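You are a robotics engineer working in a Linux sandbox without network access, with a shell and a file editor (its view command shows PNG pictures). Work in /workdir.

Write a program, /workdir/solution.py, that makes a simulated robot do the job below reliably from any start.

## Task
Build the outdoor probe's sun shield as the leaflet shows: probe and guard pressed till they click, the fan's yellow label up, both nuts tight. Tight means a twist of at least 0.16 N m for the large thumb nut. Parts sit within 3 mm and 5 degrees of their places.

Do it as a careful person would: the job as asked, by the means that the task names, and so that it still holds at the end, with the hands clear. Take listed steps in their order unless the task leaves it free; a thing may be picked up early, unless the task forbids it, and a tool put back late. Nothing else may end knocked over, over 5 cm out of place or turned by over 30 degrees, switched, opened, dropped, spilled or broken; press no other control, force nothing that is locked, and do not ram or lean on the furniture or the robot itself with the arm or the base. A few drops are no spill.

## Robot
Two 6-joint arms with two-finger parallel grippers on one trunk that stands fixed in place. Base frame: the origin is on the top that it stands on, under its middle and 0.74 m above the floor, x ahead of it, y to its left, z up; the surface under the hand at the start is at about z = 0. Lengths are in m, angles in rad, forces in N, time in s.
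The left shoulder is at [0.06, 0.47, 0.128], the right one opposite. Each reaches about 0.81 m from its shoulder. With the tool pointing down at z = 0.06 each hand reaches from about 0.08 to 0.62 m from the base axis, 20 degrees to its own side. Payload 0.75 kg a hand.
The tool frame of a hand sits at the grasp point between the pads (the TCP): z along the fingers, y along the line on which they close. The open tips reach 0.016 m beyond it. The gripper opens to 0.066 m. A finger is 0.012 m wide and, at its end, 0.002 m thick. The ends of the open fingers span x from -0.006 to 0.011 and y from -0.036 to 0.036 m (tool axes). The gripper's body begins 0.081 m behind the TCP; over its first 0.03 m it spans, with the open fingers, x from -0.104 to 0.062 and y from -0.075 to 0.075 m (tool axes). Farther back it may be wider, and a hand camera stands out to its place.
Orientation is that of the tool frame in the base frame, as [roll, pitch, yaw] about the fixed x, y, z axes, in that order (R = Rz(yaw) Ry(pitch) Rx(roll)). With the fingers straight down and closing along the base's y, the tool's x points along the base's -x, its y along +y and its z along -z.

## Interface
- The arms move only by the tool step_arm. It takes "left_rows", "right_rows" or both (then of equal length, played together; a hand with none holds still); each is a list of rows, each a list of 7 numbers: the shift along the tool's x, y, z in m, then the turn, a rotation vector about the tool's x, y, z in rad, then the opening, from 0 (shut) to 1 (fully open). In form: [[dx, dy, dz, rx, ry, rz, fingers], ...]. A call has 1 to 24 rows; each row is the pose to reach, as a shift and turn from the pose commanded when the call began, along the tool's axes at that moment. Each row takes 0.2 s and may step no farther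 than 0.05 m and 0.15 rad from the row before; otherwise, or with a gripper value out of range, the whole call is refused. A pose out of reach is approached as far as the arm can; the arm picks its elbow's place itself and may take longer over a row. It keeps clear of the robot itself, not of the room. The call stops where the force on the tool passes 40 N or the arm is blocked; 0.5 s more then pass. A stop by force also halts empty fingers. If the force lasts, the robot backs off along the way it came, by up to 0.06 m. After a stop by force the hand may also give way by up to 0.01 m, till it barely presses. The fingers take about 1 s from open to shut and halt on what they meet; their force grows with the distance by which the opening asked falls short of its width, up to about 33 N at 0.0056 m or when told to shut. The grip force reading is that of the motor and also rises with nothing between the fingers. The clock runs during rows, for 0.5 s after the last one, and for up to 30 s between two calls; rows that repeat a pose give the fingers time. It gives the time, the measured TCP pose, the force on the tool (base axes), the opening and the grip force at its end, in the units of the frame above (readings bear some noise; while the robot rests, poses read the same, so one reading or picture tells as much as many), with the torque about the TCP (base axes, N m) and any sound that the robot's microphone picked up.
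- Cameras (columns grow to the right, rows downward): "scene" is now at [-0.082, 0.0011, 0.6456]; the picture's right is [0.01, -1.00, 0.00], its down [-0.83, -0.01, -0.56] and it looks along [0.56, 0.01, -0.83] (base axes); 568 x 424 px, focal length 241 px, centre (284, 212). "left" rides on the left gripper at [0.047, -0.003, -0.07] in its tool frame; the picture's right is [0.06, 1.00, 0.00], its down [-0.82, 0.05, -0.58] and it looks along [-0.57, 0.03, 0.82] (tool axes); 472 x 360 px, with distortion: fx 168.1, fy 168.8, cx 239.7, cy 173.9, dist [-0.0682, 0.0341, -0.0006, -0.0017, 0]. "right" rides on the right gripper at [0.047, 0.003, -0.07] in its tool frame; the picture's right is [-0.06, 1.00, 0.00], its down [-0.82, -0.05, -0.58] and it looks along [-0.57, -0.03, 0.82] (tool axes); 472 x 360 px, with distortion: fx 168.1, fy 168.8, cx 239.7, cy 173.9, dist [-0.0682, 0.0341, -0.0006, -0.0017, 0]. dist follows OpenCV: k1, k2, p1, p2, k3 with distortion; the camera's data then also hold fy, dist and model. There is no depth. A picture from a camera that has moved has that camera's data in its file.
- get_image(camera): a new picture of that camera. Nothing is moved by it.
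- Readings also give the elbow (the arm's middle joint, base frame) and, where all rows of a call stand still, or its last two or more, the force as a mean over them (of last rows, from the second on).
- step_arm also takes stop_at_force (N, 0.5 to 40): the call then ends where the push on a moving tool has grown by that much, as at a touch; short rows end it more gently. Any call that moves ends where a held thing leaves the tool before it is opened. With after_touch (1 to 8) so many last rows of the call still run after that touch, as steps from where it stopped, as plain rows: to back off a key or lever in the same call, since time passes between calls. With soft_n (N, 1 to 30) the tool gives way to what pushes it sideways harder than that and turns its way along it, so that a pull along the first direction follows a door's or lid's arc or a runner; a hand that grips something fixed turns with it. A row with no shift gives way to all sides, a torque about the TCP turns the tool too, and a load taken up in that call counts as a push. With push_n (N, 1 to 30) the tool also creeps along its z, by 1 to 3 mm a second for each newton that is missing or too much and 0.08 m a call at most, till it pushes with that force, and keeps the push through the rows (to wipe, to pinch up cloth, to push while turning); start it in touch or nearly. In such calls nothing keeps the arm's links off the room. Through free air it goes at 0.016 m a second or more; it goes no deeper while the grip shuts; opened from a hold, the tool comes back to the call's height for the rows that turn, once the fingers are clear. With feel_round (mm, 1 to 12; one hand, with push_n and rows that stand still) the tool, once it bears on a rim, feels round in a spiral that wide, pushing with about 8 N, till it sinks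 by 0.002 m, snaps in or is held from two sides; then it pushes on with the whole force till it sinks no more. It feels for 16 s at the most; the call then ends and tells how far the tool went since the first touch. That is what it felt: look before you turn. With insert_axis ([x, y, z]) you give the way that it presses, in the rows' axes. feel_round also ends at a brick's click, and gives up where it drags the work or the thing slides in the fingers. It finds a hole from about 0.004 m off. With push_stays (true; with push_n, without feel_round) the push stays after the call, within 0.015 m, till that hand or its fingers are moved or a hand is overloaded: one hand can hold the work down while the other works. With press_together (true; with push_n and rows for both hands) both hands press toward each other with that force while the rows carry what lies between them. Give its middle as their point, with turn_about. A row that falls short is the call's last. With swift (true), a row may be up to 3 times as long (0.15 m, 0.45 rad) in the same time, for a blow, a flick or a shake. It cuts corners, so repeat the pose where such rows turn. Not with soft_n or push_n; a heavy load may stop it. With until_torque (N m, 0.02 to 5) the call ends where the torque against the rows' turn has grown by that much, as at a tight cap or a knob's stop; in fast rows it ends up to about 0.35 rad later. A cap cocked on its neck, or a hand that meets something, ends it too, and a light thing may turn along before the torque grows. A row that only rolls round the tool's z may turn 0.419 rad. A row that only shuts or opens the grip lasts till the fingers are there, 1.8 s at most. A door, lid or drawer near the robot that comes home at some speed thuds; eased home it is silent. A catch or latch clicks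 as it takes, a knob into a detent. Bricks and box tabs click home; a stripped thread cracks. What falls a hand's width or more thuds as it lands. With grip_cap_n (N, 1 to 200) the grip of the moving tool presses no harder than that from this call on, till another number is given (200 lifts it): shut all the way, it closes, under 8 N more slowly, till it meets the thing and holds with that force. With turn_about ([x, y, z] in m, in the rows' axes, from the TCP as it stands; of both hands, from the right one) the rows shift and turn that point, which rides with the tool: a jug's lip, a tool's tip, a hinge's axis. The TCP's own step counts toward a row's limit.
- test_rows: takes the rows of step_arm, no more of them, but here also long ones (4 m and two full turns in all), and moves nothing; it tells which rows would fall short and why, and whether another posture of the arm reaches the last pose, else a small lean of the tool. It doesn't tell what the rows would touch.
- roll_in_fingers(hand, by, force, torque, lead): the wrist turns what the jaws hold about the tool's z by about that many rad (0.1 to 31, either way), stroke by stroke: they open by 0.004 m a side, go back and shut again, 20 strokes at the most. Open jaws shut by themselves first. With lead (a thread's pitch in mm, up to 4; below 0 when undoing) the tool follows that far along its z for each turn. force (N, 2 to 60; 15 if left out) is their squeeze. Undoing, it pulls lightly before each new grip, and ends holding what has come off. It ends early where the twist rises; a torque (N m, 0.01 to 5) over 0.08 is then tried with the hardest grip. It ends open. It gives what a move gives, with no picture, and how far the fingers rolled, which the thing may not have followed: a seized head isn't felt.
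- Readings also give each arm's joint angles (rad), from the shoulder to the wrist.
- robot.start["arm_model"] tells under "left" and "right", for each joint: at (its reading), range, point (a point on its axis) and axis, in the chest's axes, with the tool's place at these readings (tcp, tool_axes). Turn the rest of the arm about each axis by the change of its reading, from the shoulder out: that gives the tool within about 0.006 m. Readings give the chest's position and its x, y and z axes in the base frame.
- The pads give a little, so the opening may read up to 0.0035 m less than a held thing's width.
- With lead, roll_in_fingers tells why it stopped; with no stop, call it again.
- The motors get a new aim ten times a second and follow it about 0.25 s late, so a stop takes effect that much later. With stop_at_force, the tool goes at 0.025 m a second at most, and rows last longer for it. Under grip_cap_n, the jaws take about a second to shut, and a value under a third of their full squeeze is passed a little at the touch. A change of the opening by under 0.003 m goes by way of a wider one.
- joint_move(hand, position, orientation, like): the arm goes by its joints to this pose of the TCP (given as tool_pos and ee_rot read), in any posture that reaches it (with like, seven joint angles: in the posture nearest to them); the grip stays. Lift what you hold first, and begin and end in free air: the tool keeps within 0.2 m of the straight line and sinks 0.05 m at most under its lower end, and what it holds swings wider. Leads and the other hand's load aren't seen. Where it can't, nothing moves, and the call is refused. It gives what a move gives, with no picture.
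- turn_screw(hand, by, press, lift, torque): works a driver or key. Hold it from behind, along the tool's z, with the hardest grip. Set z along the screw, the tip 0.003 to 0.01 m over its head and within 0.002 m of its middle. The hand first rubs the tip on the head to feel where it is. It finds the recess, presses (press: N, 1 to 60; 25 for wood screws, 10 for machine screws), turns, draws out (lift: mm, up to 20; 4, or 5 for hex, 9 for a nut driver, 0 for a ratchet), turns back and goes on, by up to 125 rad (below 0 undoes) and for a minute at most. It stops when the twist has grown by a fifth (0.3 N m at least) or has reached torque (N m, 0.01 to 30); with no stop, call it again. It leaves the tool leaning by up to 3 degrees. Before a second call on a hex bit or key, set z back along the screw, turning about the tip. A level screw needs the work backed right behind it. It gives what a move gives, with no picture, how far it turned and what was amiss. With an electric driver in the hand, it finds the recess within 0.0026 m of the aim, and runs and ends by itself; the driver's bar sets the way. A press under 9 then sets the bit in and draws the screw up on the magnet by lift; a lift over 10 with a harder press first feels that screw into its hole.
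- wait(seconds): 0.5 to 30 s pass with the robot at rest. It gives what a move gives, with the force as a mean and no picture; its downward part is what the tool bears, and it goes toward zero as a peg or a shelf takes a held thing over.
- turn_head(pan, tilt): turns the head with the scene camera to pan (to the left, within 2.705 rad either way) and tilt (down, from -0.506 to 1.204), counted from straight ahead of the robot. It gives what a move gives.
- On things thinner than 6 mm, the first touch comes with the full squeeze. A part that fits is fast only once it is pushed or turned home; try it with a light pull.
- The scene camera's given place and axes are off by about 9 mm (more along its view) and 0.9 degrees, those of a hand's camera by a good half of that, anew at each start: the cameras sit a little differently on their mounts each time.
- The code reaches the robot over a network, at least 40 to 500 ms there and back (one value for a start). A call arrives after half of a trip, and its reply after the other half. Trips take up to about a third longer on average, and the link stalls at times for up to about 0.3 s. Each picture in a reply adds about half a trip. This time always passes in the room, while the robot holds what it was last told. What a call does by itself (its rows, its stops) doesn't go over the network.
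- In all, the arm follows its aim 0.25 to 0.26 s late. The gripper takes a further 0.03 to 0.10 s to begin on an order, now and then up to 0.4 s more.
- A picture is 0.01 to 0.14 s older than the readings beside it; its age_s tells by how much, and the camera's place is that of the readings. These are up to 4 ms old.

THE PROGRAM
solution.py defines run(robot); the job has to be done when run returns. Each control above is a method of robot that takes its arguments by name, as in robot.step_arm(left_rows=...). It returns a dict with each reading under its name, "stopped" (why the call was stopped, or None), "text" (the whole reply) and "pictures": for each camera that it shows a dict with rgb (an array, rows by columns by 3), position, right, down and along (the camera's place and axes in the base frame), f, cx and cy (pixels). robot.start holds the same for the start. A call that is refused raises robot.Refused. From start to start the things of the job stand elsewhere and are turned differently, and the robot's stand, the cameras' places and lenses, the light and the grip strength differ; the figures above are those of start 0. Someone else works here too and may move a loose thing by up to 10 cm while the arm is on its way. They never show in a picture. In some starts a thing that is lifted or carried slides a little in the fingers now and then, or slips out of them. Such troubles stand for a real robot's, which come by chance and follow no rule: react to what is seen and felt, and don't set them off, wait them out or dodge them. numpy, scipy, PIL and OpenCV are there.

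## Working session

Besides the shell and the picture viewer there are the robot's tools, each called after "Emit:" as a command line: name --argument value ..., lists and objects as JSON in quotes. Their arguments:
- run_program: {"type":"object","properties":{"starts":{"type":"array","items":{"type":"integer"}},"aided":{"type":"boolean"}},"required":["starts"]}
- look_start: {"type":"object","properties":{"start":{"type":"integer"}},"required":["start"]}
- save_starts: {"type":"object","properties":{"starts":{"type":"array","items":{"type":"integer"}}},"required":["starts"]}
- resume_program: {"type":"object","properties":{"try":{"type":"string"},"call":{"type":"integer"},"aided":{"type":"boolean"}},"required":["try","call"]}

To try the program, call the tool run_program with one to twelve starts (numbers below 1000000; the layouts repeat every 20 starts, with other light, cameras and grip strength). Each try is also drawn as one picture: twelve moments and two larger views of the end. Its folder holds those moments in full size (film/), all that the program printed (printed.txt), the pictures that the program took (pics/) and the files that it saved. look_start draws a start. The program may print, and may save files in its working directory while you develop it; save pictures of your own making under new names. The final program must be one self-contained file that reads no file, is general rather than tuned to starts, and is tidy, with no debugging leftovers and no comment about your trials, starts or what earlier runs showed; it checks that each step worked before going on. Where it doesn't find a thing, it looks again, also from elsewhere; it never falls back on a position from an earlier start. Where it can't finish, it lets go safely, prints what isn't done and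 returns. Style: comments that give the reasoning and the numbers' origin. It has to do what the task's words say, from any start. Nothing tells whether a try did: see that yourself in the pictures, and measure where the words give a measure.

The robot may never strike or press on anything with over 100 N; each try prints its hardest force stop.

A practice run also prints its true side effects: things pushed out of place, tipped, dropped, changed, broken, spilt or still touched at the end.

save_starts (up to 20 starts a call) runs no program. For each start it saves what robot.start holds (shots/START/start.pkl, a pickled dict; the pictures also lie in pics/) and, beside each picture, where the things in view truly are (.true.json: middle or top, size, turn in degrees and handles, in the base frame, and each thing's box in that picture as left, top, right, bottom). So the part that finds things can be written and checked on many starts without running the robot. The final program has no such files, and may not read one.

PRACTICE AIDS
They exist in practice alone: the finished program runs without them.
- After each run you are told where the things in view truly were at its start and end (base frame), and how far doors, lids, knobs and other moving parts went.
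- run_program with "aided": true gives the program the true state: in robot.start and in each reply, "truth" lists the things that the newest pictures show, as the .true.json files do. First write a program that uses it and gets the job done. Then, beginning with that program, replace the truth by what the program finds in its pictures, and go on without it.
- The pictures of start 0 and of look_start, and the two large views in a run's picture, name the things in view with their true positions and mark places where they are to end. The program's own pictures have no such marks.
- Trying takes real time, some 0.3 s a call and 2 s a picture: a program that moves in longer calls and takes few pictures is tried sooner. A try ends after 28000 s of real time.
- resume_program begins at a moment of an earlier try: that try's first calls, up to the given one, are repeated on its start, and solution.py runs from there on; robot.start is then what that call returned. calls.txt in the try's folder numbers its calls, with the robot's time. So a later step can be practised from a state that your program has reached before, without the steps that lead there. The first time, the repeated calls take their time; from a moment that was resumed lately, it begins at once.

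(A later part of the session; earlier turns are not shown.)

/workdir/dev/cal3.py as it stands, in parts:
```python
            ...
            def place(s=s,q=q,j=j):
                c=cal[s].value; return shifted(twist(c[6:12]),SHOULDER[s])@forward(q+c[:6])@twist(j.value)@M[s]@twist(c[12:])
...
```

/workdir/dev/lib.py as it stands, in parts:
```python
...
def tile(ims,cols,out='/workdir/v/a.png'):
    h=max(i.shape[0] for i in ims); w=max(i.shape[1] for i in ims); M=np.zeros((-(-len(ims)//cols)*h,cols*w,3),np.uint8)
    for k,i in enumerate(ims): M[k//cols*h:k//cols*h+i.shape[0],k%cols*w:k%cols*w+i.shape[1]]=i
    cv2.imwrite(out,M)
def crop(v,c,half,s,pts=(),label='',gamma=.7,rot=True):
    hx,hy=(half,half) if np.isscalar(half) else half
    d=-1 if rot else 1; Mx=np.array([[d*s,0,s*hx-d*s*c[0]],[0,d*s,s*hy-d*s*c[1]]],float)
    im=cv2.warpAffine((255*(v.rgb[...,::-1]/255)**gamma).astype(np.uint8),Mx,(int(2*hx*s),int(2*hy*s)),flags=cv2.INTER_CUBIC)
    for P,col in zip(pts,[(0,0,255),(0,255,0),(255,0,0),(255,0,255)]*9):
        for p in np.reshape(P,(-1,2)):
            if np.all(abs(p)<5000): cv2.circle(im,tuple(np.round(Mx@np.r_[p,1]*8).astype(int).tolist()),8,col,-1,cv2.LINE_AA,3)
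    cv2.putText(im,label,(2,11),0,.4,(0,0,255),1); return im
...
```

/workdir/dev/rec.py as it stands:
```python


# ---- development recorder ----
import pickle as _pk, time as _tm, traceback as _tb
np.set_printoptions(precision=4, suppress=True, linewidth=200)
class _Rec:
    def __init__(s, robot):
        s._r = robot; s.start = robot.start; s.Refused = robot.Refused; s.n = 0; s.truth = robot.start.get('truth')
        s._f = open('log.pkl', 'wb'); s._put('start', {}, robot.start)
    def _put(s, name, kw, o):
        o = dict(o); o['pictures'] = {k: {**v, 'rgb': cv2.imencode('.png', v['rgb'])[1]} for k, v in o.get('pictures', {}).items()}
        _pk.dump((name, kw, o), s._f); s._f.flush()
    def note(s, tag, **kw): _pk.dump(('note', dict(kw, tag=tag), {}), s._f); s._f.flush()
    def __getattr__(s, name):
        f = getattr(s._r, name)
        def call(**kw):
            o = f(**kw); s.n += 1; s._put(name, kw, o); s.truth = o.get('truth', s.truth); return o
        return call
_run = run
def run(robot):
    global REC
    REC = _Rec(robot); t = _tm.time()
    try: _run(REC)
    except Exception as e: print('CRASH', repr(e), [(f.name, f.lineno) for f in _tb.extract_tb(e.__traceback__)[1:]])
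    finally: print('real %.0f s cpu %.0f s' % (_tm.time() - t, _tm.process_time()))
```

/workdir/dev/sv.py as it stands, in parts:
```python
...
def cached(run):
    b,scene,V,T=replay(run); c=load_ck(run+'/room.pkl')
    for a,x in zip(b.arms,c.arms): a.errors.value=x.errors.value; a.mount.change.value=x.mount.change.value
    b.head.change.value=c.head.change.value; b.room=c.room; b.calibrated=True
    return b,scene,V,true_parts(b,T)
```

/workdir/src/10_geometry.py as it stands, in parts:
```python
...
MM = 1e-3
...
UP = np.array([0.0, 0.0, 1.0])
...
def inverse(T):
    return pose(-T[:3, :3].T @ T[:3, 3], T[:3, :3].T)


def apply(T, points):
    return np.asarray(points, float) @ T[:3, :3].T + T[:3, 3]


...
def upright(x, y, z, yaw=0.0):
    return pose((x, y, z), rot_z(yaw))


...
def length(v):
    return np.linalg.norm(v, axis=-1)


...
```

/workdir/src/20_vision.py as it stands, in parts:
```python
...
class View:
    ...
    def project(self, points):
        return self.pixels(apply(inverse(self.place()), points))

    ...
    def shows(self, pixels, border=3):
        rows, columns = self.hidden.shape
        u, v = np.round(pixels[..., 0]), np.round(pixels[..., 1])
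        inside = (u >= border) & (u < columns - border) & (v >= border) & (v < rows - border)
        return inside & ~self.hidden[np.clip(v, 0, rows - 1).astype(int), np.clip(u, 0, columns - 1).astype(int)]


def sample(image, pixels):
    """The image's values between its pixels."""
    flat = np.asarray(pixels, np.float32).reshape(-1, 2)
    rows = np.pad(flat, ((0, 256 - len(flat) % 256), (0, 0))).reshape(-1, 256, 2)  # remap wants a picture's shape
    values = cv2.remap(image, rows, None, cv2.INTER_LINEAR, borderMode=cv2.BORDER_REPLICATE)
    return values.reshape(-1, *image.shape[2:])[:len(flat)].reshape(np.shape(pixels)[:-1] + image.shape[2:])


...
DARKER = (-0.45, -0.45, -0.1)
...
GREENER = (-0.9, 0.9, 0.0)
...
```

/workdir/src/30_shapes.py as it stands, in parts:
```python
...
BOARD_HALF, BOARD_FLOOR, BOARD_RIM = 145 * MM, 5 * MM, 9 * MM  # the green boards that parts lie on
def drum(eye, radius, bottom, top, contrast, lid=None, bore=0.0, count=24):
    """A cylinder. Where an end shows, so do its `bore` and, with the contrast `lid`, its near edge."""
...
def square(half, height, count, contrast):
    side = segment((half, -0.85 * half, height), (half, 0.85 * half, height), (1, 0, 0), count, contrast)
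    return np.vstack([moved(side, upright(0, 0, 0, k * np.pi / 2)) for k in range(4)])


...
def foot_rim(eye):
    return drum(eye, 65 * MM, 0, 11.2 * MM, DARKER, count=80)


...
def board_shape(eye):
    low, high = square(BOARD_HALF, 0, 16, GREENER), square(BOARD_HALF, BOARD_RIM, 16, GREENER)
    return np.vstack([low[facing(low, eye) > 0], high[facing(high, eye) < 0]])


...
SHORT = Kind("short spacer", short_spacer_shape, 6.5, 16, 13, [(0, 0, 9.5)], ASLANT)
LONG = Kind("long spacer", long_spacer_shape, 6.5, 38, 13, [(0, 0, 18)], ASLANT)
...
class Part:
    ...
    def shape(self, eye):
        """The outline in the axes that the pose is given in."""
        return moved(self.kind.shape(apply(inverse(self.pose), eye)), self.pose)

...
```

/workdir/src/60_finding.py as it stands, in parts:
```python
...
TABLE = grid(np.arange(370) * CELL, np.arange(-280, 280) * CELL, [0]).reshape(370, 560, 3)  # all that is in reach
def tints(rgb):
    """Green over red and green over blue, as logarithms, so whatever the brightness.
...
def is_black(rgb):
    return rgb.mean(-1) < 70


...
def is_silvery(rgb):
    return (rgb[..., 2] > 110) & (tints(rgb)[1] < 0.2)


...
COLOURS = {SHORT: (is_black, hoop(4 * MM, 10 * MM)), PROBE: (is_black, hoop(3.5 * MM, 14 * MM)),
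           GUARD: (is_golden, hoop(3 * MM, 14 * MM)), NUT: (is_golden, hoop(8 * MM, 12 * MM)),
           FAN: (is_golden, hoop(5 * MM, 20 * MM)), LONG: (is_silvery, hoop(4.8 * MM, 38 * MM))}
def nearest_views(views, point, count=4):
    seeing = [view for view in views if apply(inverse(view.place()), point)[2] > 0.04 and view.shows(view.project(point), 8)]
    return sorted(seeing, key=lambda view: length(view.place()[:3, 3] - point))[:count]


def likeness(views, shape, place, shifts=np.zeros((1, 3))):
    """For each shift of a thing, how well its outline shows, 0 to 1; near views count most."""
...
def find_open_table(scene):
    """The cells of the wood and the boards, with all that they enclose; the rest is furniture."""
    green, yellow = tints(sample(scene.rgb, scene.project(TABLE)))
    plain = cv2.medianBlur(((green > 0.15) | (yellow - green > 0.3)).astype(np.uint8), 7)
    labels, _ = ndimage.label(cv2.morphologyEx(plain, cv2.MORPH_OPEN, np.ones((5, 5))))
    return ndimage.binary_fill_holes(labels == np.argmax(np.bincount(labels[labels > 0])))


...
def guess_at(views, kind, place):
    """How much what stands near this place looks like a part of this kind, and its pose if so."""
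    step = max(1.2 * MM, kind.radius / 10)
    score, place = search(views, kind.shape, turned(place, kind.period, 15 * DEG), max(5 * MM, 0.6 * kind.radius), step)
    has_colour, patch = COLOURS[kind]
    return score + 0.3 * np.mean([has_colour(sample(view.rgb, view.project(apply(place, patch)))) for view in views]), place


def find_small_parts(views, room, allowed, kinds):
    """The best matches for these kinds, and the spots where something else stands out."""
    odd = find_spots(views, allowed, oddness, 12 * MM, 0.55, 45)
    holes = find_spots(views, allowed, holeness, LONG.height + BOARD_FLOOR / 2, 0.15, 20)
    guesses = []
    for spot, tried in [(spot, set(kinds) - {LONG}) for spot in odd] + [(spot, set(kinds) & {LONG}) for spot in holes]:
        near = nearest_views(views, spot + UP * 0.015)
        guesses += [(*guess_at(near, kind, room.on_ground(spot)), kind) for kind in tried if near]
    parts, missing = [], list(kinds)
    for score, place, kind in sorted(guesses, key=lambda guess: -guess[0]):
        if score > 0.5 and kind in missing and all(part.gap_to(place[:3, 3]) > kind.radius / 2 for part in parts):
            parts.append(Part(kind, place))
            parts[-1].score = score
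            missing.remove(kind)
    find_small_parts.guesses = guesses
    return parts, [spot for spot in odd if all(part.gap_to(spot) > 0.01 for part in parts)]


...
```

```bash
cd /workdir && python - <<'EOF'
s=open('src/30_shapes.py').read()
s=s.replace("square(BOARD_HALF, 0, 16, GREENER)","square(BOARD_HALF, 0.7 * MM, 16, GREENER)").replace("drum(eye, 65 * MM, 0, 11.2 * MM, DARKER, count=80)","drum(eye, 65 * MM, MM, 11.2 * MM, DARKER, count=80)")
open('src/30_shapes.py','w').write(s)
s=open('src/60_finding.py').read()
s=s.replace('''    green, yellow = tints(sample(scene.rgb, scene.project(TABLE)))
    plain = cv2.medianBlur(((green > 0.15) | (yellow - green > 0.3)).astype(np.uint8), 7)
''','''    plan = sample(scene.rgb, scene.project(TABLE))
    green, yellow = tints(plan)
    plain = cv2.medianBlur((((green > 0.15) | (yellow - green > 0.3)) & ~is_black(plan)).astype(np.uint8), 7)
''')
s=s.replace("return rgb.mean(-1) < 70","return rgb.max(-1) < 70")
s=s.replace("return (rgb[..., 2] > 110) & (tints(rgb)[1] < 0.2)","return (rgb[..., 2] > 90) & (abs(rgb[..., 0] - rgb[..., 2]) < 0.25 * rgb[..., 1]) & (tints(rgb)[0] < 0.15)")
s=s.replace("nearest_views(views, spot + UP * 0.015)","nearest_views(views, spot + UP * 0.02, 3)").replace("view.shows(view.project(point), 8)","view.shows(view.project(point), 12)")
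open('src/60_finding.py','w').write(s)
EOF
export OMP_NUM_THREADS=1; python dev/sv.py runs/024_start10[0-4] runs/019_start1[0-4] & python dev/sv.py runs/024_start10[5-9] runs/019_start1[5-9]; wait
```

```text
100 22s 19 19 2 err 1.4 yaw 2 fan low probe guard 0.74 false probe 0.54 (101 370) [] []
105 22s 19 19 2 err 2.0 yaw 4 fan low long spacer 0.71 false probe 0.49 (139 -413) [] []
101 22s 18 19 2 err 1.9 yaw 5 fan low long spacer 0.67 false probe 0.51 (101 -375) [] []
106 22s 19 19 2 err 2.0 yaw 3 fan low short spacer 0.60 false probe 0.54 (22 -375) [] []
102 23s 19 19 2 err 1.7 yaw 2 fan low thumb nut 0.87 false probe 0.55 (107 -371) [] []
107 23s 19 19 2 err 2.1 yaw 6 fan low long spacer 0.66 false probe 0.49 (104 -369) [] []
108 24s 19 19 2 err 2.6 yaw 2 fan low long spacer 0.52 false probe 0.49 (95 -371) [] []
103 26s 19 19 2 err 3.0 yaw 2 louvre ring low long spacer 0.58 false probe 0.51 (31 -369) [] []
104 24s 19 19 2 err 2.6 yaw 5 fan low short spacer 0.80 false probe 0.49 (109 -372) [] []
109 24s 19 19 2 err 2.4 yaw 1 louvre ring low probe 0.64 false probe 0.52 (29 -371) [] []
10 22s 19 18 2 err 2.7 yaw 26 louvre ring low long spacer 0.69 false long spacer 0.57 (286 -222) ['short spacer(316 -305 0)(76 23 5)'] []
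15 22s 19 18 2 err 1.9 yaw 65 louvre ring low fan 0.52 false probe 0.51 (93 -369) ['short spacer(302 -305 0)(60 131 5)'] []
11 20s 19 19 2 err 1.9 yaw 88 louvre ring low thumb nut 0.52 false probe 0.50 (59 351) ['thumb nut(179 275 0)(4 -8 0)'] []
16 20s 19 19 2 err 3.8 yaw 81 louvre ring low long spacer 0.53 false probe 0.50 (37 -361) ['short spacer(279 -276 5)(1 -6 0)', 'long spacer(340 -309 0)(-0 -6 0)'] [('thumb nut', 22)]
12 20s 19 19 2 err 3.5 yaw 87 louvre ring low thumb nut 0.74 false probe 0.56 (105 -372) [] [('thumb nut', 22)]
17 20s 19 19 2 err 4.4 yaw 89 louvre ring low short spacer 0.62 false short spacer 0.55 (351 -302) ['short spacer(351 -296 0)(31 30 5)'] [('thumb nut', 23), ('thumb nut', 21)]
13 21s 19 18 2 err 3.1 yaw 5 fan low short spacer 0.71 false short spacer 0.61 (318 -165) ['long spacer(384 -351 0)(93 337 0)'] []
18 21s 17 18 2 err 2.6 yaw 83 louvre ring low long spacer 0.74 false probe 0.50 (97 -371) ['long spacer(648 -191 0)(-69 14 0)'] []
14 20s 18 19 2 err 2.9 yaw 84 louvre ring low long spacer 0.75 false long spacer 0.53 (499 128) ['long spacer(500 128 0)(-206 -278 5)'] []
rss 188
19 20s 19 19 2 err 2.7 yaw 89 louvre ring low long spacer 0.56 false probe 0.53 (101 -370) [] []
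rss 191
```

```bash
cd /workdir && cat > /tmp/a.py <<'EOF'
exec(open('/workdir/dev/sv.py').read())
ims=[]
for r,K in (('024_start108',LONG),('024_start106',SHORT),('019_start14',LONG),('019_start18',LONG),('019_start19',LONG),('019_start10',LONG)):
    b,scene,V,P=cached(r)
    C=[p for p in P if p.kind is K and not any(q.kind is K and length(q.position-p.position)<.005 and q.score>.62 for q in b.room.loose)]
    C+=[q for q in b.room.loose if q.kind is K and not any(p.kind is K and length(q.position-p.position)<.005 for p in P)]
    if r.endswith('10'): C+=[Part(LONG,upright(.286,-.222,.005))]
    for p in C:
        N=nearest_views(V,p.position+UP*.02,3); s,T=guess_at(N,p.kind,p.pose)
        for v in (N+N[-1:]*4)[:3]:
            e=p.kind.shape(apply(inverse(T),v.place()[:3,3])); c=COLOURS[p.kind]
            ims.append(crop(v,v.project(p.position+UP*.02),21,5,[v.project(apply(T,e[::2,:3]))],'%s %.2f e%.2f c%.2f d%.0f'%(r[9:],s,likeness([v],p.kind.shape,T)[0],c[0](sample(v.rgb,v.project(apply(T,c[1])))).mean(),1e3*length(v.place()[:3,3]-p.position)),1))
tile(ims,9)
EOF
python /tmp/a.py
```

```text
(no output)
```

View /workdir/v/a.png

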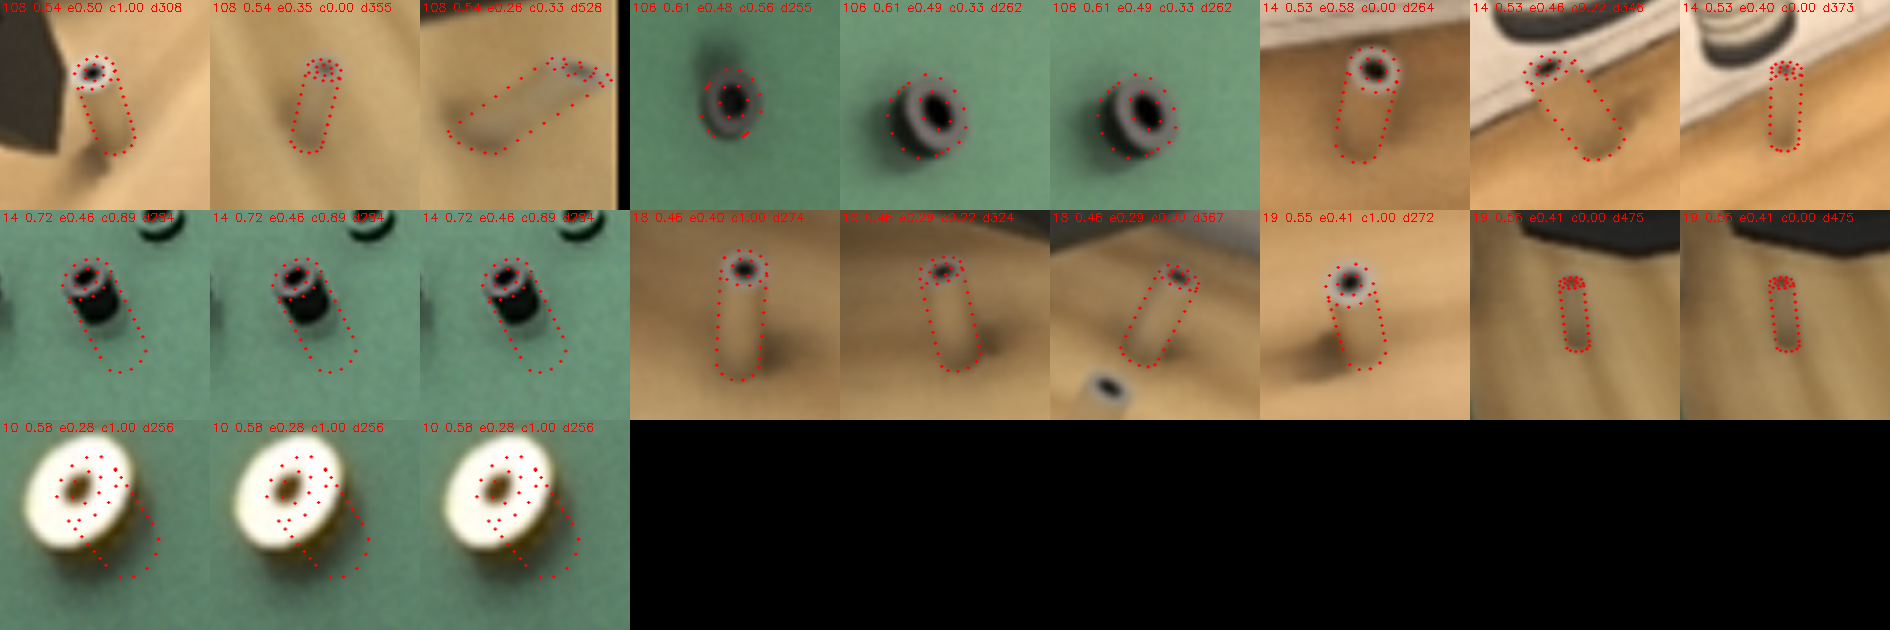

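```bash
cd /workdir && ls -la . src dev tools && wc -l src/*.py && cat tools/build.sh
```

```text
.:
total 124
drwxr-xr-x  11 agent agent  4096 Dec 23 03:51 .
drwxr-xr-x  22 root  root   4096 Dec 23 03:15 ..
drwxr-xr-x   2 agent agent  4096 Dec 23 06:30 __pycache__
drwxr-xr-x   2 agent agent  4096 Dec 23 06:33 dev
drwxr-xr-x   2 agent agent  4096 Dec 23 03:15 pics
drwxr-xr-x  65 agent agent  4096 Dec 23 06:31 runs
drwxr-xr-x 102 agent agent  4096 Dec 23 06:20 shots
-rw-r--r--   1 agent agent 76674 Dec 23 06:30 solution.py
drwxr-xr-x   2 agent agent  4096 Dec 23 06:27 src
drwxr-xr-x   3 agent agent  4096 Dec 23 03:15 start0
drwxr-xr-x   2 agent agent  4096 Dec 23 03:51 tools
drwxr-xr-x   2 agent agent  4096 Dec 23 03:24 v

dev:
total 140
drwxr-xr-x  2 agent agent 4096 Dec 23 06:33 .
drwxr-xr-x 11 agent agent 4096 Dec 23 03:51 ..
-rw-r--r--  1 agent agent 1810 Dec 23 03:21 base0.py
-rw-r--r--  1 agent agent 4080 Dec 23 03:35 cal1.py
-rw-r--r--  1 agent agent 2347 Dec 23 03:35 cal2.py
-rw-r--r--  1 agent agent 3156 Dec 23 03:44 cal3.py
-rw-r--r--  1 agent agent 2160 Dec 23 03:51 cal4.py
-rw-r--r--  1 agent agent 3239 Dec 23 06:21 cal5.py
-rw-r--r--  1 agent agent 4913 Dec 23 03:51 cals.pkl
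-rw-r--r--  1 agent agent 3849 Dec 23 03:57 dims.py
-rw-r--r--  1 agent agent 2300 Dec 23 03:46 fing.py
-rw-r--r--  1 agent agent 1157 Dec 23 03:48 fr.py
-rw-r--r--  1 agent agent 1686 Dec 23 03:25 kin.py
-rw-r--r--  1 agent agent  399 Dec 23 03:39 lg.py
-rw-r--r--  1 agent agent 2302 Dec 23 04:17 lib.py
-rw-r--r--  1 agent agent 1188 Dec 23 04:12 rec.py
-rw-r--r--  1 agent agent 3472 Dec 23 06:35 sv.py
-rw-r--r--  1 agent agent  597 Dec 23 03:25 t1.py
-rw-r--r--  1 agent agent  499 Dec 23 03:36 t2.py
-rw-r--r--  1 agent agent  922 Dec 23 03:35 t3.py
-rw-r--r--  1 agent agent 1035 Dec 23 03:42 t4.py
-rw-r--r--  1 agent agent  723 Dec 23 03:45 t5.py
-rw-r--r--  1 agent agent 1067 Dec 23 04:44 tr.py
-rw-r--r--  1 agent agent 1763 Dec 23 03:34 vis.py
-rw-r--r--  1 agent agent 1867 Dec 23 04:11 x_aided.py
-rw-r--r--  1 agent agent 5050 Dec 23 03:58 x_base.py
-rw-r--r--  1 agent agent  312 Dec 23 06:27 x_data.py
-rw-r--r--  1 agent agent  783 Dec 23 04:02 x_fine.py
-rw-r--r--  1 agent agent 3451 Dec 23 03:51 x_grasp.py
-rw-r--r--  1 agent agent  723 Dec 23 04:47 x_id.py
-rw-r--r--  1 agent agent 1616 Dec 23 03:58 x_ins.py
-rw-r--r--  1 agent agent 1548 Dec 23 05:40 x_nut.py
-rw-r--r--  1 agent agent 1893 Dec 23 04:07 x_util.py

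src:
total 96
drwxr-xr-x  2 agent agent  4096 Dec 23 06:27 .
drwxr-xr-x 11 agent agent  4096 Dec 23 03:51 ..
-rw-r--r--  1 agent agent  3874 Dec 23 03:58 10_geometry.py
-rw-r--r--  1 agent agent 12850 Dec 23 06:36 20_vision.py
-rw-r--r--  1 agent agent  8890 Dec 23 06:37 30_shapes.py
-rw-r--r--  1 agent agent 12164 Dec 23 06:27 40_arm.py
-rw-r--r--  1 agent agent  7006 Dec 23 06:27 50_room.py
-rw-r--r--  1 agent agent  8761 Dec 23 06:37 60_finding.py
-rw-r--r--  1 agent agent  6544 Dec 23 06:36 65_survey.py
-rw-r--r--  1 agent agent  5572 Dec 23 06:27 70_handling.py
-rw-r--r--  1 agent agent  7747 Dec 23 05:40 80_building.py

tools:
total 24
drwxr-xr-x  2 agent agent 4096 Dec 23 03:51 .
drwxr-xr-x 11 agent agent 4096 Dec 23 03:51 ..
-rwxr-xr-x  1 agent agent  260 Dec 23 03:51 build.sh
-rw-r--r--  1 agent agent  905 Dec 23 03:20 mont.py
-rw-r--r--  1 agent agent  668 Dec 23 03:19 tab.py
-rw-r--r--  1 agent agent  285 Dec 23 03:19 up.py
  134 src/10_geometry.py
  259 src/20_vision.py
  197 src/30_shapes.py
  241 src/40_arm.py
  135 src/50_room.py
  178 src/60_finding.py
  116 src/65_survey.py
  114 src/70_handling.py
  141 src/80_building.py
 1515 total
#!/bin/bash
# build.sh [extra files...] : src + extras (+ recorder if any extra is given)
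cd /workdir; if [ $# -gt 0 ]; then cat src/*.py "$@" dev/rec.py > solution.py; else cat src/*.py > solution.py; fi; python -m py_compile solution.py && wc -l solution.py
```

```bash
cd /workdir && cat src/10_geometry.py src/20_vision.py
```

```text
import re

import cv2
import numpy as np
from scipy import ndimage
from scipy.optimize import least_squares
from scipy.spatial.transform import Rotation

MM = 1e-3
DEG = np.pi / 180
UP = np.array([0.0, 0.0, 1.0])


class Setback(Exception):
    """A step did not work; the caller may try it again or give up."""


# ----------------------------------------------------------------------------
# Poses (4 x 4 matrices) and the arms' kinematics
# ----------------------------------------------------------------------------

def rot_x(a):
    c, s = np.cos(a), np.sin(a)
    return np.array([[1, 0, 0], [0, c, -s], [0, s, c]])


def rot_y(a):
    c, s = np.cos(a), np.sin(a)
    return np.array([[c, 0, s], [0, 1, 0], [-s, 0, c]])


def rot_z(a):
    c, s = np.cos(a), np.sin(a)
    return np.array([[c, -s, 0], [s, c, 0], [0, 0, 1]])


def rot_exp(vector):
    return cv2.Rodrigues(np.asarray(vector, float))[0]


def rot_log(matrix):
    return Rotation.from_matrix(matrix).as_rotvec()


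def pose(position=(0, 0, 0), rotation=None):
    T = np.eye(4)
    T[:3, 3] = position
    if rotation is not None:
        T[:3, :3] = rotation
    return T


def inverse(T):
    return pose(-T[:3, :3].T @ T[:3, 3], T[:3, :3].T)


def apply(T, points):
    return np.asarray(points, float) @ T[:3, :3].T + T[:3, 3]


def twist(six):
    """The pose made of a shift and a rotation vector."""
    return pose(six[:3], rot_exp(six[3:6]))


def shifted(T, by):
    return pose(T[:3, 3] + by, T[:3, :3])


def upright(x, y, z, yaw=0.0):
    return pose((x, y, z), rot_z(yaw))


def yaw_of(T):
    return np.arctan2(T[1, 0], T[0, 0])


def tilt_of(T):
    return np.arccos(np.clip(T[2, 2], -1, 1))


def wrap(angle, period=2 * np.pi):
    return (angle + period / 2) % period - period / 2


def length(v):
    return np.linalg.norm(v, axis=-1)


def unit(v):
    return v / (length(v)[..., None] + 1e-12)


def hand_rotation(heading, lean=0.0):
    """Fingers down, the camera looking toward `heading`; `lean` swings the tips that way."""
    return rot_z(heading) @ rot_y(-lean) @ np.diag([-1.0, 1.0, -1.0])


# Link lengths and joint ranges as robot.start["arm_model"] gives them.
SHOULDER = {"left": np.array([0.06, 0.47, 0.1278]), "right": np.array([0.06, -0.47, 0.1278])}
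UPPER_ARM = np.array([0.0596, 0.0, 0.3])
FOREARM, HAND = 0.3, 0.1998
# The upper arm is not let lean back (second joint): a wall may stand right behind the shoulder.
JOINT_MIN = np.array([-3.05, -0.38, 0.04, -3.05, -1.83, -3.05])
JOINT_MAX = np.array([3.05, 1.22, 3.10, 3.05, 2.19, 3.05])
LINK_TO_TOOL = np.array([[0.0, 0, 1], [0, 1, 0], [-1, 0, 0]])
FULL_STRETCH = length(UPPER_ARM) + FOREARM


def forward(q):
    """Tool pose, seen from the shoulder, for six joint angles."""
    upper = rot_z(q[0]) @ rot_y(q[1])
    fore = upper @ rot_y(q[2] - np.pi / 2)
    hand = fore @ rot_x(q[3]) @ rot_y(q[4]) @ rot_x(q[5])
    return pose(upper @ UPPER_ARM + fore[:, 0] * FOREARM + hand[:, 0] * HAND, hand @ LINK_TO_TOOL)


def wrist_of(T):
    return T[:3, 3] - T[:3, 2] * HAND


def backward(T):
    """Joint angles (elbow up) for a tool pose seen from the shoulder; stretched if too far."""
    wrist, upper = wrist_of(T), length(UPPER_ARM)
    span = np.clip(length(wrist), 0.05, FULL_STRETCH - 1e-6)
    rise = np.arctan2(wrist[2], length(wrist[:2]))
    at_shoulder = np.arccos((upper**2 + span**2 - FOREARM**2) / (2 * upper * span))
    at_wrist = np.arccos((FOREARM**2 + span**2 - upper**2) / (2 * FOREARM * span))
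    waist = np.arctan2(wrist[1], wrist[0])
    shoulder = np.arctan2(UPPER_ARM[2], UPPER_ARM[0]) - rise - at_shoulder
    dip = at_wrist - rise
    M = (rot_z(waist) @ rot_y(dip)).T @ T[:3, :3] @ LINK_TO_TOOL.T
    return np.array([waist, shoulder, dip + np.pi / 2 - shoulder, np.arctan2(M[1, 0], -M[2, 0]),
                     np.arccos(np.clip(M[0, 0], -1, 1)), np.arctan2(M[0, 1], M[0, 2])])


# ----------------------------------------------------------------------------
# Pictures, and fitting outlines to their edges
# ----------------------------------------------------------------------------

class Unknown:
    """A few numbers to be fitted, with what is expected of them beforehand."""

    def __init__(self, spread, mean=None):
        self.spread = np.array(spread, float)
        self.mean = np.zeros(len(self.spread)) if mean is None else np.array(mean, float)
        self.value = self.mean.copy()


class Body:
    """A pose to be fitted: a guess, a shift along the parent's axes and a turn in place."""

    def __init__(self, guess, spread):
        self.guess, self.change = guess, Unknown(spread)

    @property
    def pose(self):
        change = self.change.value
        return pose(self.guess[:3, 3] + change[:3], rot_exp(change[3:]) @ self.guess[:3, :3])


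class View:
    """One picture with its lens; `place` gives its camera's pose from the `unknowns`."""

    def __init__(self, picture, place, unknowns):
        self.rgb = np.asarray(picture["rgb"], np.float32)
        self.focal = np.array([picture["f"], picture.get("fy", picture["f"])])
        # The given centre counts from the picture's corner, indices from a pixel's middle.
        self.centre = np.array([picture["cx"], picture["cy"]]) - 0.5
        self.distortion = np.array(picture.get("dist", np.zeros(5)), float)
        self.place, self.unknowns = place, unknowns
        self.hidden = np.zeros(self.rgb.shape[:2], bool)

    def pixels(self, seen):
        """Pixels of points given in the camera's axes."""
        flat = seen[..., :2] / np.maximum(seen[..., 2:], 2 * MM)
        x, y = np.clip(flat[..., 0], -4, 4), np.clip(flat[..., 1], -4, 4)
        k1, k2, p1, p2 = self.distortion[:4]
        r2 = x * x + y * y
        gain = 1 + k1 * r2 + k2 * r2 * r2
        bent = np.stack([x * gain + 2 * p1 * x * y + p2 * (r2 + 2 * x * x),
                         y * gain + p1 * (r2 + 2 * y * y) + 2 * p2 * x * y], -1)
        return bent * self.focal + self.centre

    def project(self, points):
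        return self.pixels(apply(inverse(self.place()), points))

    def on_level(self, pixels, height):
        """Where the rays through these pixels meet a level plane."""
        lens = np.array([[self.focal[0], 0, self.centre[0]], [0, self.focal[1], self.centre[1]], [0, 0, 1]])
        flat = cv2.undistortPoints(np.array(pixels, float).reshape(-1, 1, 2), lens, self.distortion)[:, 0]
        camera = self.place()
        rays = np.c_[flat, np.ones(len(flat))] @ camera[:3, :3].T
        return camera[:3, 3] + rays * (height - camera[2, 3]) / np.minimum(rays[:, 2:], -0.01)

    def shows(self, pixels, border=3):
        rows, columns = self.hidden.shape
        u, v = np.round(pixels[..., 0]), np.round(pixels[..., 1])
        inside = (u >= border) & (u < columns - border) & (v >= border) & (v < rows - border)
        return inside & ~self.hidden[np.clip(v, 0, rows - 1).astype(int), np.clip(u, 0, columns - 1).astype(int)]


def sample(image, pixels):
    """The image's values between its pixels."""
    flat = np.asarray(pixels, np.float32).reshape(-1, 2)
    rows = np.pad(flat, ((0, 256 - len(flat) % 256), (0, 0))).reshape(-1, 256, 2)  # remap wants a picture's shape
    values = cv2.remap(image, rows, None, cv2.INTER_LINEAR, borderMode=cv2.BORDER_REPLICATE)
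    return values.reshape(-1, *image.shape[2:])[:len(flat)].reshape(np.shape(pixels)[:-1] + image.shape[2:])


# How an edge changes from outside to inside, as weights on red, green and blue. White stands
# out from both wood and green board in blue; bare metal mirrors the room, so any change counts.
LIGHTER = (0.0, 0.35, 0.65)
DARKER = (-0.45, -0.45, -0.1)
DULLER = (0.0, -0.35, -0.65)
BRONZE = (0.3, -0.5, -0.6)
YELLOW = (0.5, 0.5, -0.3)
GREENER = (-0.9, 0.9, 0.0)
ANY = (0.0, 0.0, 0.0)


def outline(points, along, outward, contrast):
    """Edge points as rows: place, direction of the edge, outward direction, contrast."""
    return np.hstack([np.broadcast_to(np.asarray(part, float), np.shape(points))
                      for part in (points, along, outward, contrast)])


def circle(radius, height, count, contrast, centre=(0.0, 0.0)):
    angles = (np.arange(count) + 0.5) * 2 * np.pi / count
    outward = np.stack([np.cos(angles), np.sin(angles), 0 * angles], 1)
    return outline(outward * radius + (*centre, height), np.cross(UP, outward), outward, contrast)


def segment(start, end, outward, count, contrast):
    start, end = np.array(start, float), np.array(end, float)
    share = (np.arange(count)[:, None] + 0.5) / count
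    return outline(start + (end - start) * share, unit(end - start), outward, contrast)


def facing(edges, eye, rise=0.0):
    """How squarely the wall at each edge point faces the eye; `rise` tips the wall upward."""
    normal = edges[:, 6:9] * np.cos(rise) + UP * np.sin(rise)
    return (unit(eye - edges[:, :3]) * normal).sum(1)


def flanks(radius, bottom, top, eye, count, contrast, centre=(0.0, 0.0)):
    """The two straight sides of an upright cylinder as seen from the eye."""
    toward = eye[:2] - centre
    half = np.arccos(min(1.0, radius / (length(toward) + 1e-9)))
    sides = []
    for angle in np.arctan2(toward[1], toward[0]) + np.array([half, -half]):
        outward = np.array([np.cos(angle), np.sin(angle), 0])
        foot = outward * radius + (*centre, 0)
        sides.append(segment(foot + UP * bottom, foot + UP * top, outward, count, contrast))
    return np.vstack(sides)[:2 * count if half > 0.7 else 0]


def clear_of(edges, eye, radius, bottom, top, centre=(0.0, 0.0)):
    """The edge points that an upright cylinder does not hide from the eye."""
    start, ray = edges[:, :3], eye - edges[:, :3]
    climb = np.where(abs(ray[:, 2]) < 1e-9, 1e-9, ray[:, 2])
    ends = np.sort(np.clip(np.stack([bottom - start[:, 2], top - start[:, 2]]) / climb, 0, 1), 0)
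    offset = start[:, :2] - centre
    nearest = np.clip(-(offset * ray[:, :2]).sum(1) / ((ray[:, :2] ** 2).sum(1) + 1e-12), *ends)
    return edges[(ends[1] <= ends[0]) | (length(offset + ray[:, :2] * nearest[:, None]) > radius)]


def edge_pixels(view, relative, edges):
    """Pixels and outward normals of edge points on a thing at `relative` to the camera."""
    def at(points):
        return view.pixels(apply(relative, points))
    pixels = at(edges[:, :3])
    along = unit(at(edges[:, :3] + 1e-4 * edges[:, 3:6]) - pixels)
    normals = np.stack([along[:, 1], -along[:, 0]], 1)
    side = ((at(edges[:, :3] + 1e-4 * edges[:, 6:9]) - pixels) * normals).sum(1)
    return pixels, normals * np.where(side < 0, -1, 1)[:, None]


def contrast_of(change, weights):
    """How strongly a change of colour from outside to inside is the expected one."""
    return np.where(weights.any(-1), (change * weights).sum(-1), length(change) / np.sqrt(3))


class Sighting:
    """An outline in one view. `relative` gives the thing's pose in the camera's axes."""

    FAINTEST = 4.0  # grey levels per pixel: about twice what the grain alone gives

    def __init__(self, view, shape, relative, unknowns, masked=True):
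        self.view, self.shape, self.relative, self.unknowns = view, shape, relative, unknowns
        self.masked = masked
        self.expected = 0
        self.points = self.found = self.normals = self.weights = None

    def match(self, reach):
        """Look for the picture's edge within `reach` pixels of each point of the outline."""
        relative = self.relative()
        edges = self.shape(inverse(relative)[:3, 3])
        edges = edges[apply(relative, edges[:, :3])[:, 2] > 0.02]
        pixels, normals = edge_pixels(self.view, relative, edges)
        if self.masked:
            shown = self.view.shows(pixels)
        else:
            shown = np.all((pixels > 3) & (pixels < np.array(self.view.hidden.shape[::-1]) - 4), 1)
        edges, pixels, normals = edges[shown], pixels[shown], normals[shown]
        steps = np.arange(-reach - 2.5, reach + 2.51, 0.5)
        profile = sample(self.view.rgb, pixels[:, None] + normals[:, None] * steps[:, None])
        slope = contrast_of(-2 * np.gradient(profile, axis=1), edges[:, None, 9:])
        best = np.argmax(slope * np.exp(-0.5 * (steps / reach) ** 2) * (abs(steps) <= reach), 1)
        offset, peak = steps[best], slope[np.arange(len(best)), best]
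        for _ in range(4):  # the edge lies at the centre of weight of the slope round its peak
            mass = np.maximum(slope - 0.3 * peak[:, None], 0) * np.clip(2.2 - abs(steps - offset[:, None]), 0, 1)
            offset = (mass * steps).sum(1) / (mass.sum(1) + 1e-9)
        good = peak > self.FAINTEST
        self.expected = len(edges)
        self.points, self.normals = edges[good, :3], normals[good]
        self.found = (pixels + normals * offset[:, None])[good]
        self.weights = np.minimum(peak[good] / (4 * self.FAINTEST), 1)

    def misfit(self, nudge=0.0):
        seen = apply(self.relative(), self.points) + nudge
        return ((self.view.pixels(seen) - self.found) * self.normals).sum(1)

    def agreeing(self, within=0.8):
        """How many points of the outline lie on an edge of the picture."""
        return int((abs(self.misfit()) < within).sum())

    def slopes(self, unknown):
        """How the misfit changes with each number of an unknown, in units of its spread."""
        relative, misfit = self.relative(), self.misfit()
        by_place = np.stack([self.misfit(1e-5 * axis) - misfit for axis in np.eye(3)], 1) / 1e-5
        columns = []
        for k, spread in enumerate(unknown.spread):
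            unknown.value[k] += 0.01 * spread
            columns.append((apply(self.relative() - relative, self.points) * by_place).sum(1) / 0.01)
            unknown.value[k] -= 0.01 * spread
        return np.stack(columns, 1)


def sight(view, shape, body):
    """A sighting of a thing that stands in the room."""
    return Sighting(view, shape, lambda: inverse(view.place()) @ body.pose, view.unknowns + [body.change])


def fit(sightings, unknowns, reaches=(3, 2, 1.5, 1.5)):
    """Move the unknowns till the outlines lie on the edges; gives the share that then do."""
    ends = np.cumsum([0] + [len(u.spread) for u in unknowns])
    slots = {u: np.arange(a, b) for u, a, b in zip(unknowns, ends, ends[1:])}
    for reach in reaches:
        blocks = []
        for sighting in sightings:
            sighting.match(reach)
            free = [u for u in sighting.unknowns if u in slots]
            if free and len(sighting.points):
                blocks.append((np.concatenate([slots[u] for u in free]), sighting.misfit(), sighting.weights,
                               np.hstack([sighting.slopes(u) for u in free])))
        surprise = np.concatenate([(u.value - u.mean) / u.spread for u in unknowns])
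        step = np.zeros(ends[-1])
        for tolerance in (reach / 2, reach / 3, reach / 5):  # reweighted, so stray edges drop out
            normal, pull = np.eye(ends[-1]), surprise.copy()
            for slot, misfit, weights, slopes in blocks:
                # Neighbouring points err together, so each is trusted to half a pixel only.
                trust = weights / 0.5**2 / (1 + ((misfit + slopes @ step[slot]) / tolerance) ** 2)
                normal[np.ix_(slot, slot)] += slopes.T @ (slopes * trust[:, None])
                pull[slot] += slopes.T @ (trust * misfit)
            step = -np.linalg.solve(normal, pull)
        for u in unknowns:
            u.value += step[slots[u]] * u.spread
    return sum(s.agreeing() for s in sightings) / max(1, sum(s.expected for s in sightings))


def edge_score(view, relative, edges, shifts, gap=1.2, masked=True):
    """For each shift of a thing (camera's axes): how much of its outline shows as an edge, 0 to 1."""
    pixels, normals = edge_pixels(view, relative, edges)
    pixels = view.pixels(apply(relative, edges[:, :3]) + shifts[:, None])
    along = np.stack([-normals[:, 1], normals[:, 0]], 1)
    across = contrast_of(sample(view.rgb, pixels - gap * normals) - sample(view.rgb, pixels + gap * normals),
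                         edges[:, 9:])
    # An edge that merely crosses the outline changes along it too, and is discounted by that.
    astray = length(sample(view.rgb, pixels - gap * along) - sample(view.rgb, pixels + gap * along)) / np.sqrt(3)
    shown = view.shows(pixels) if masked else np.ones(pixels.shape[:2], bool)
    score = np.maximum(across - astray, 0) / (abs(across) + 12)
    return (score * shown).sum(1) / np.maximum(shown.sum(1), 0.5 * len(edges) + 1)


def grid(*axes):
    """All combinations of the given values, as rows."""
    return np.stack(np.meshgrid(*axes, indexing="ij"), -1).reshape(-1, len(axes)).astype(float)


def span(half, step):
    count = int(round(half / step))
    return np.arange(-count, count + 1) * step
```

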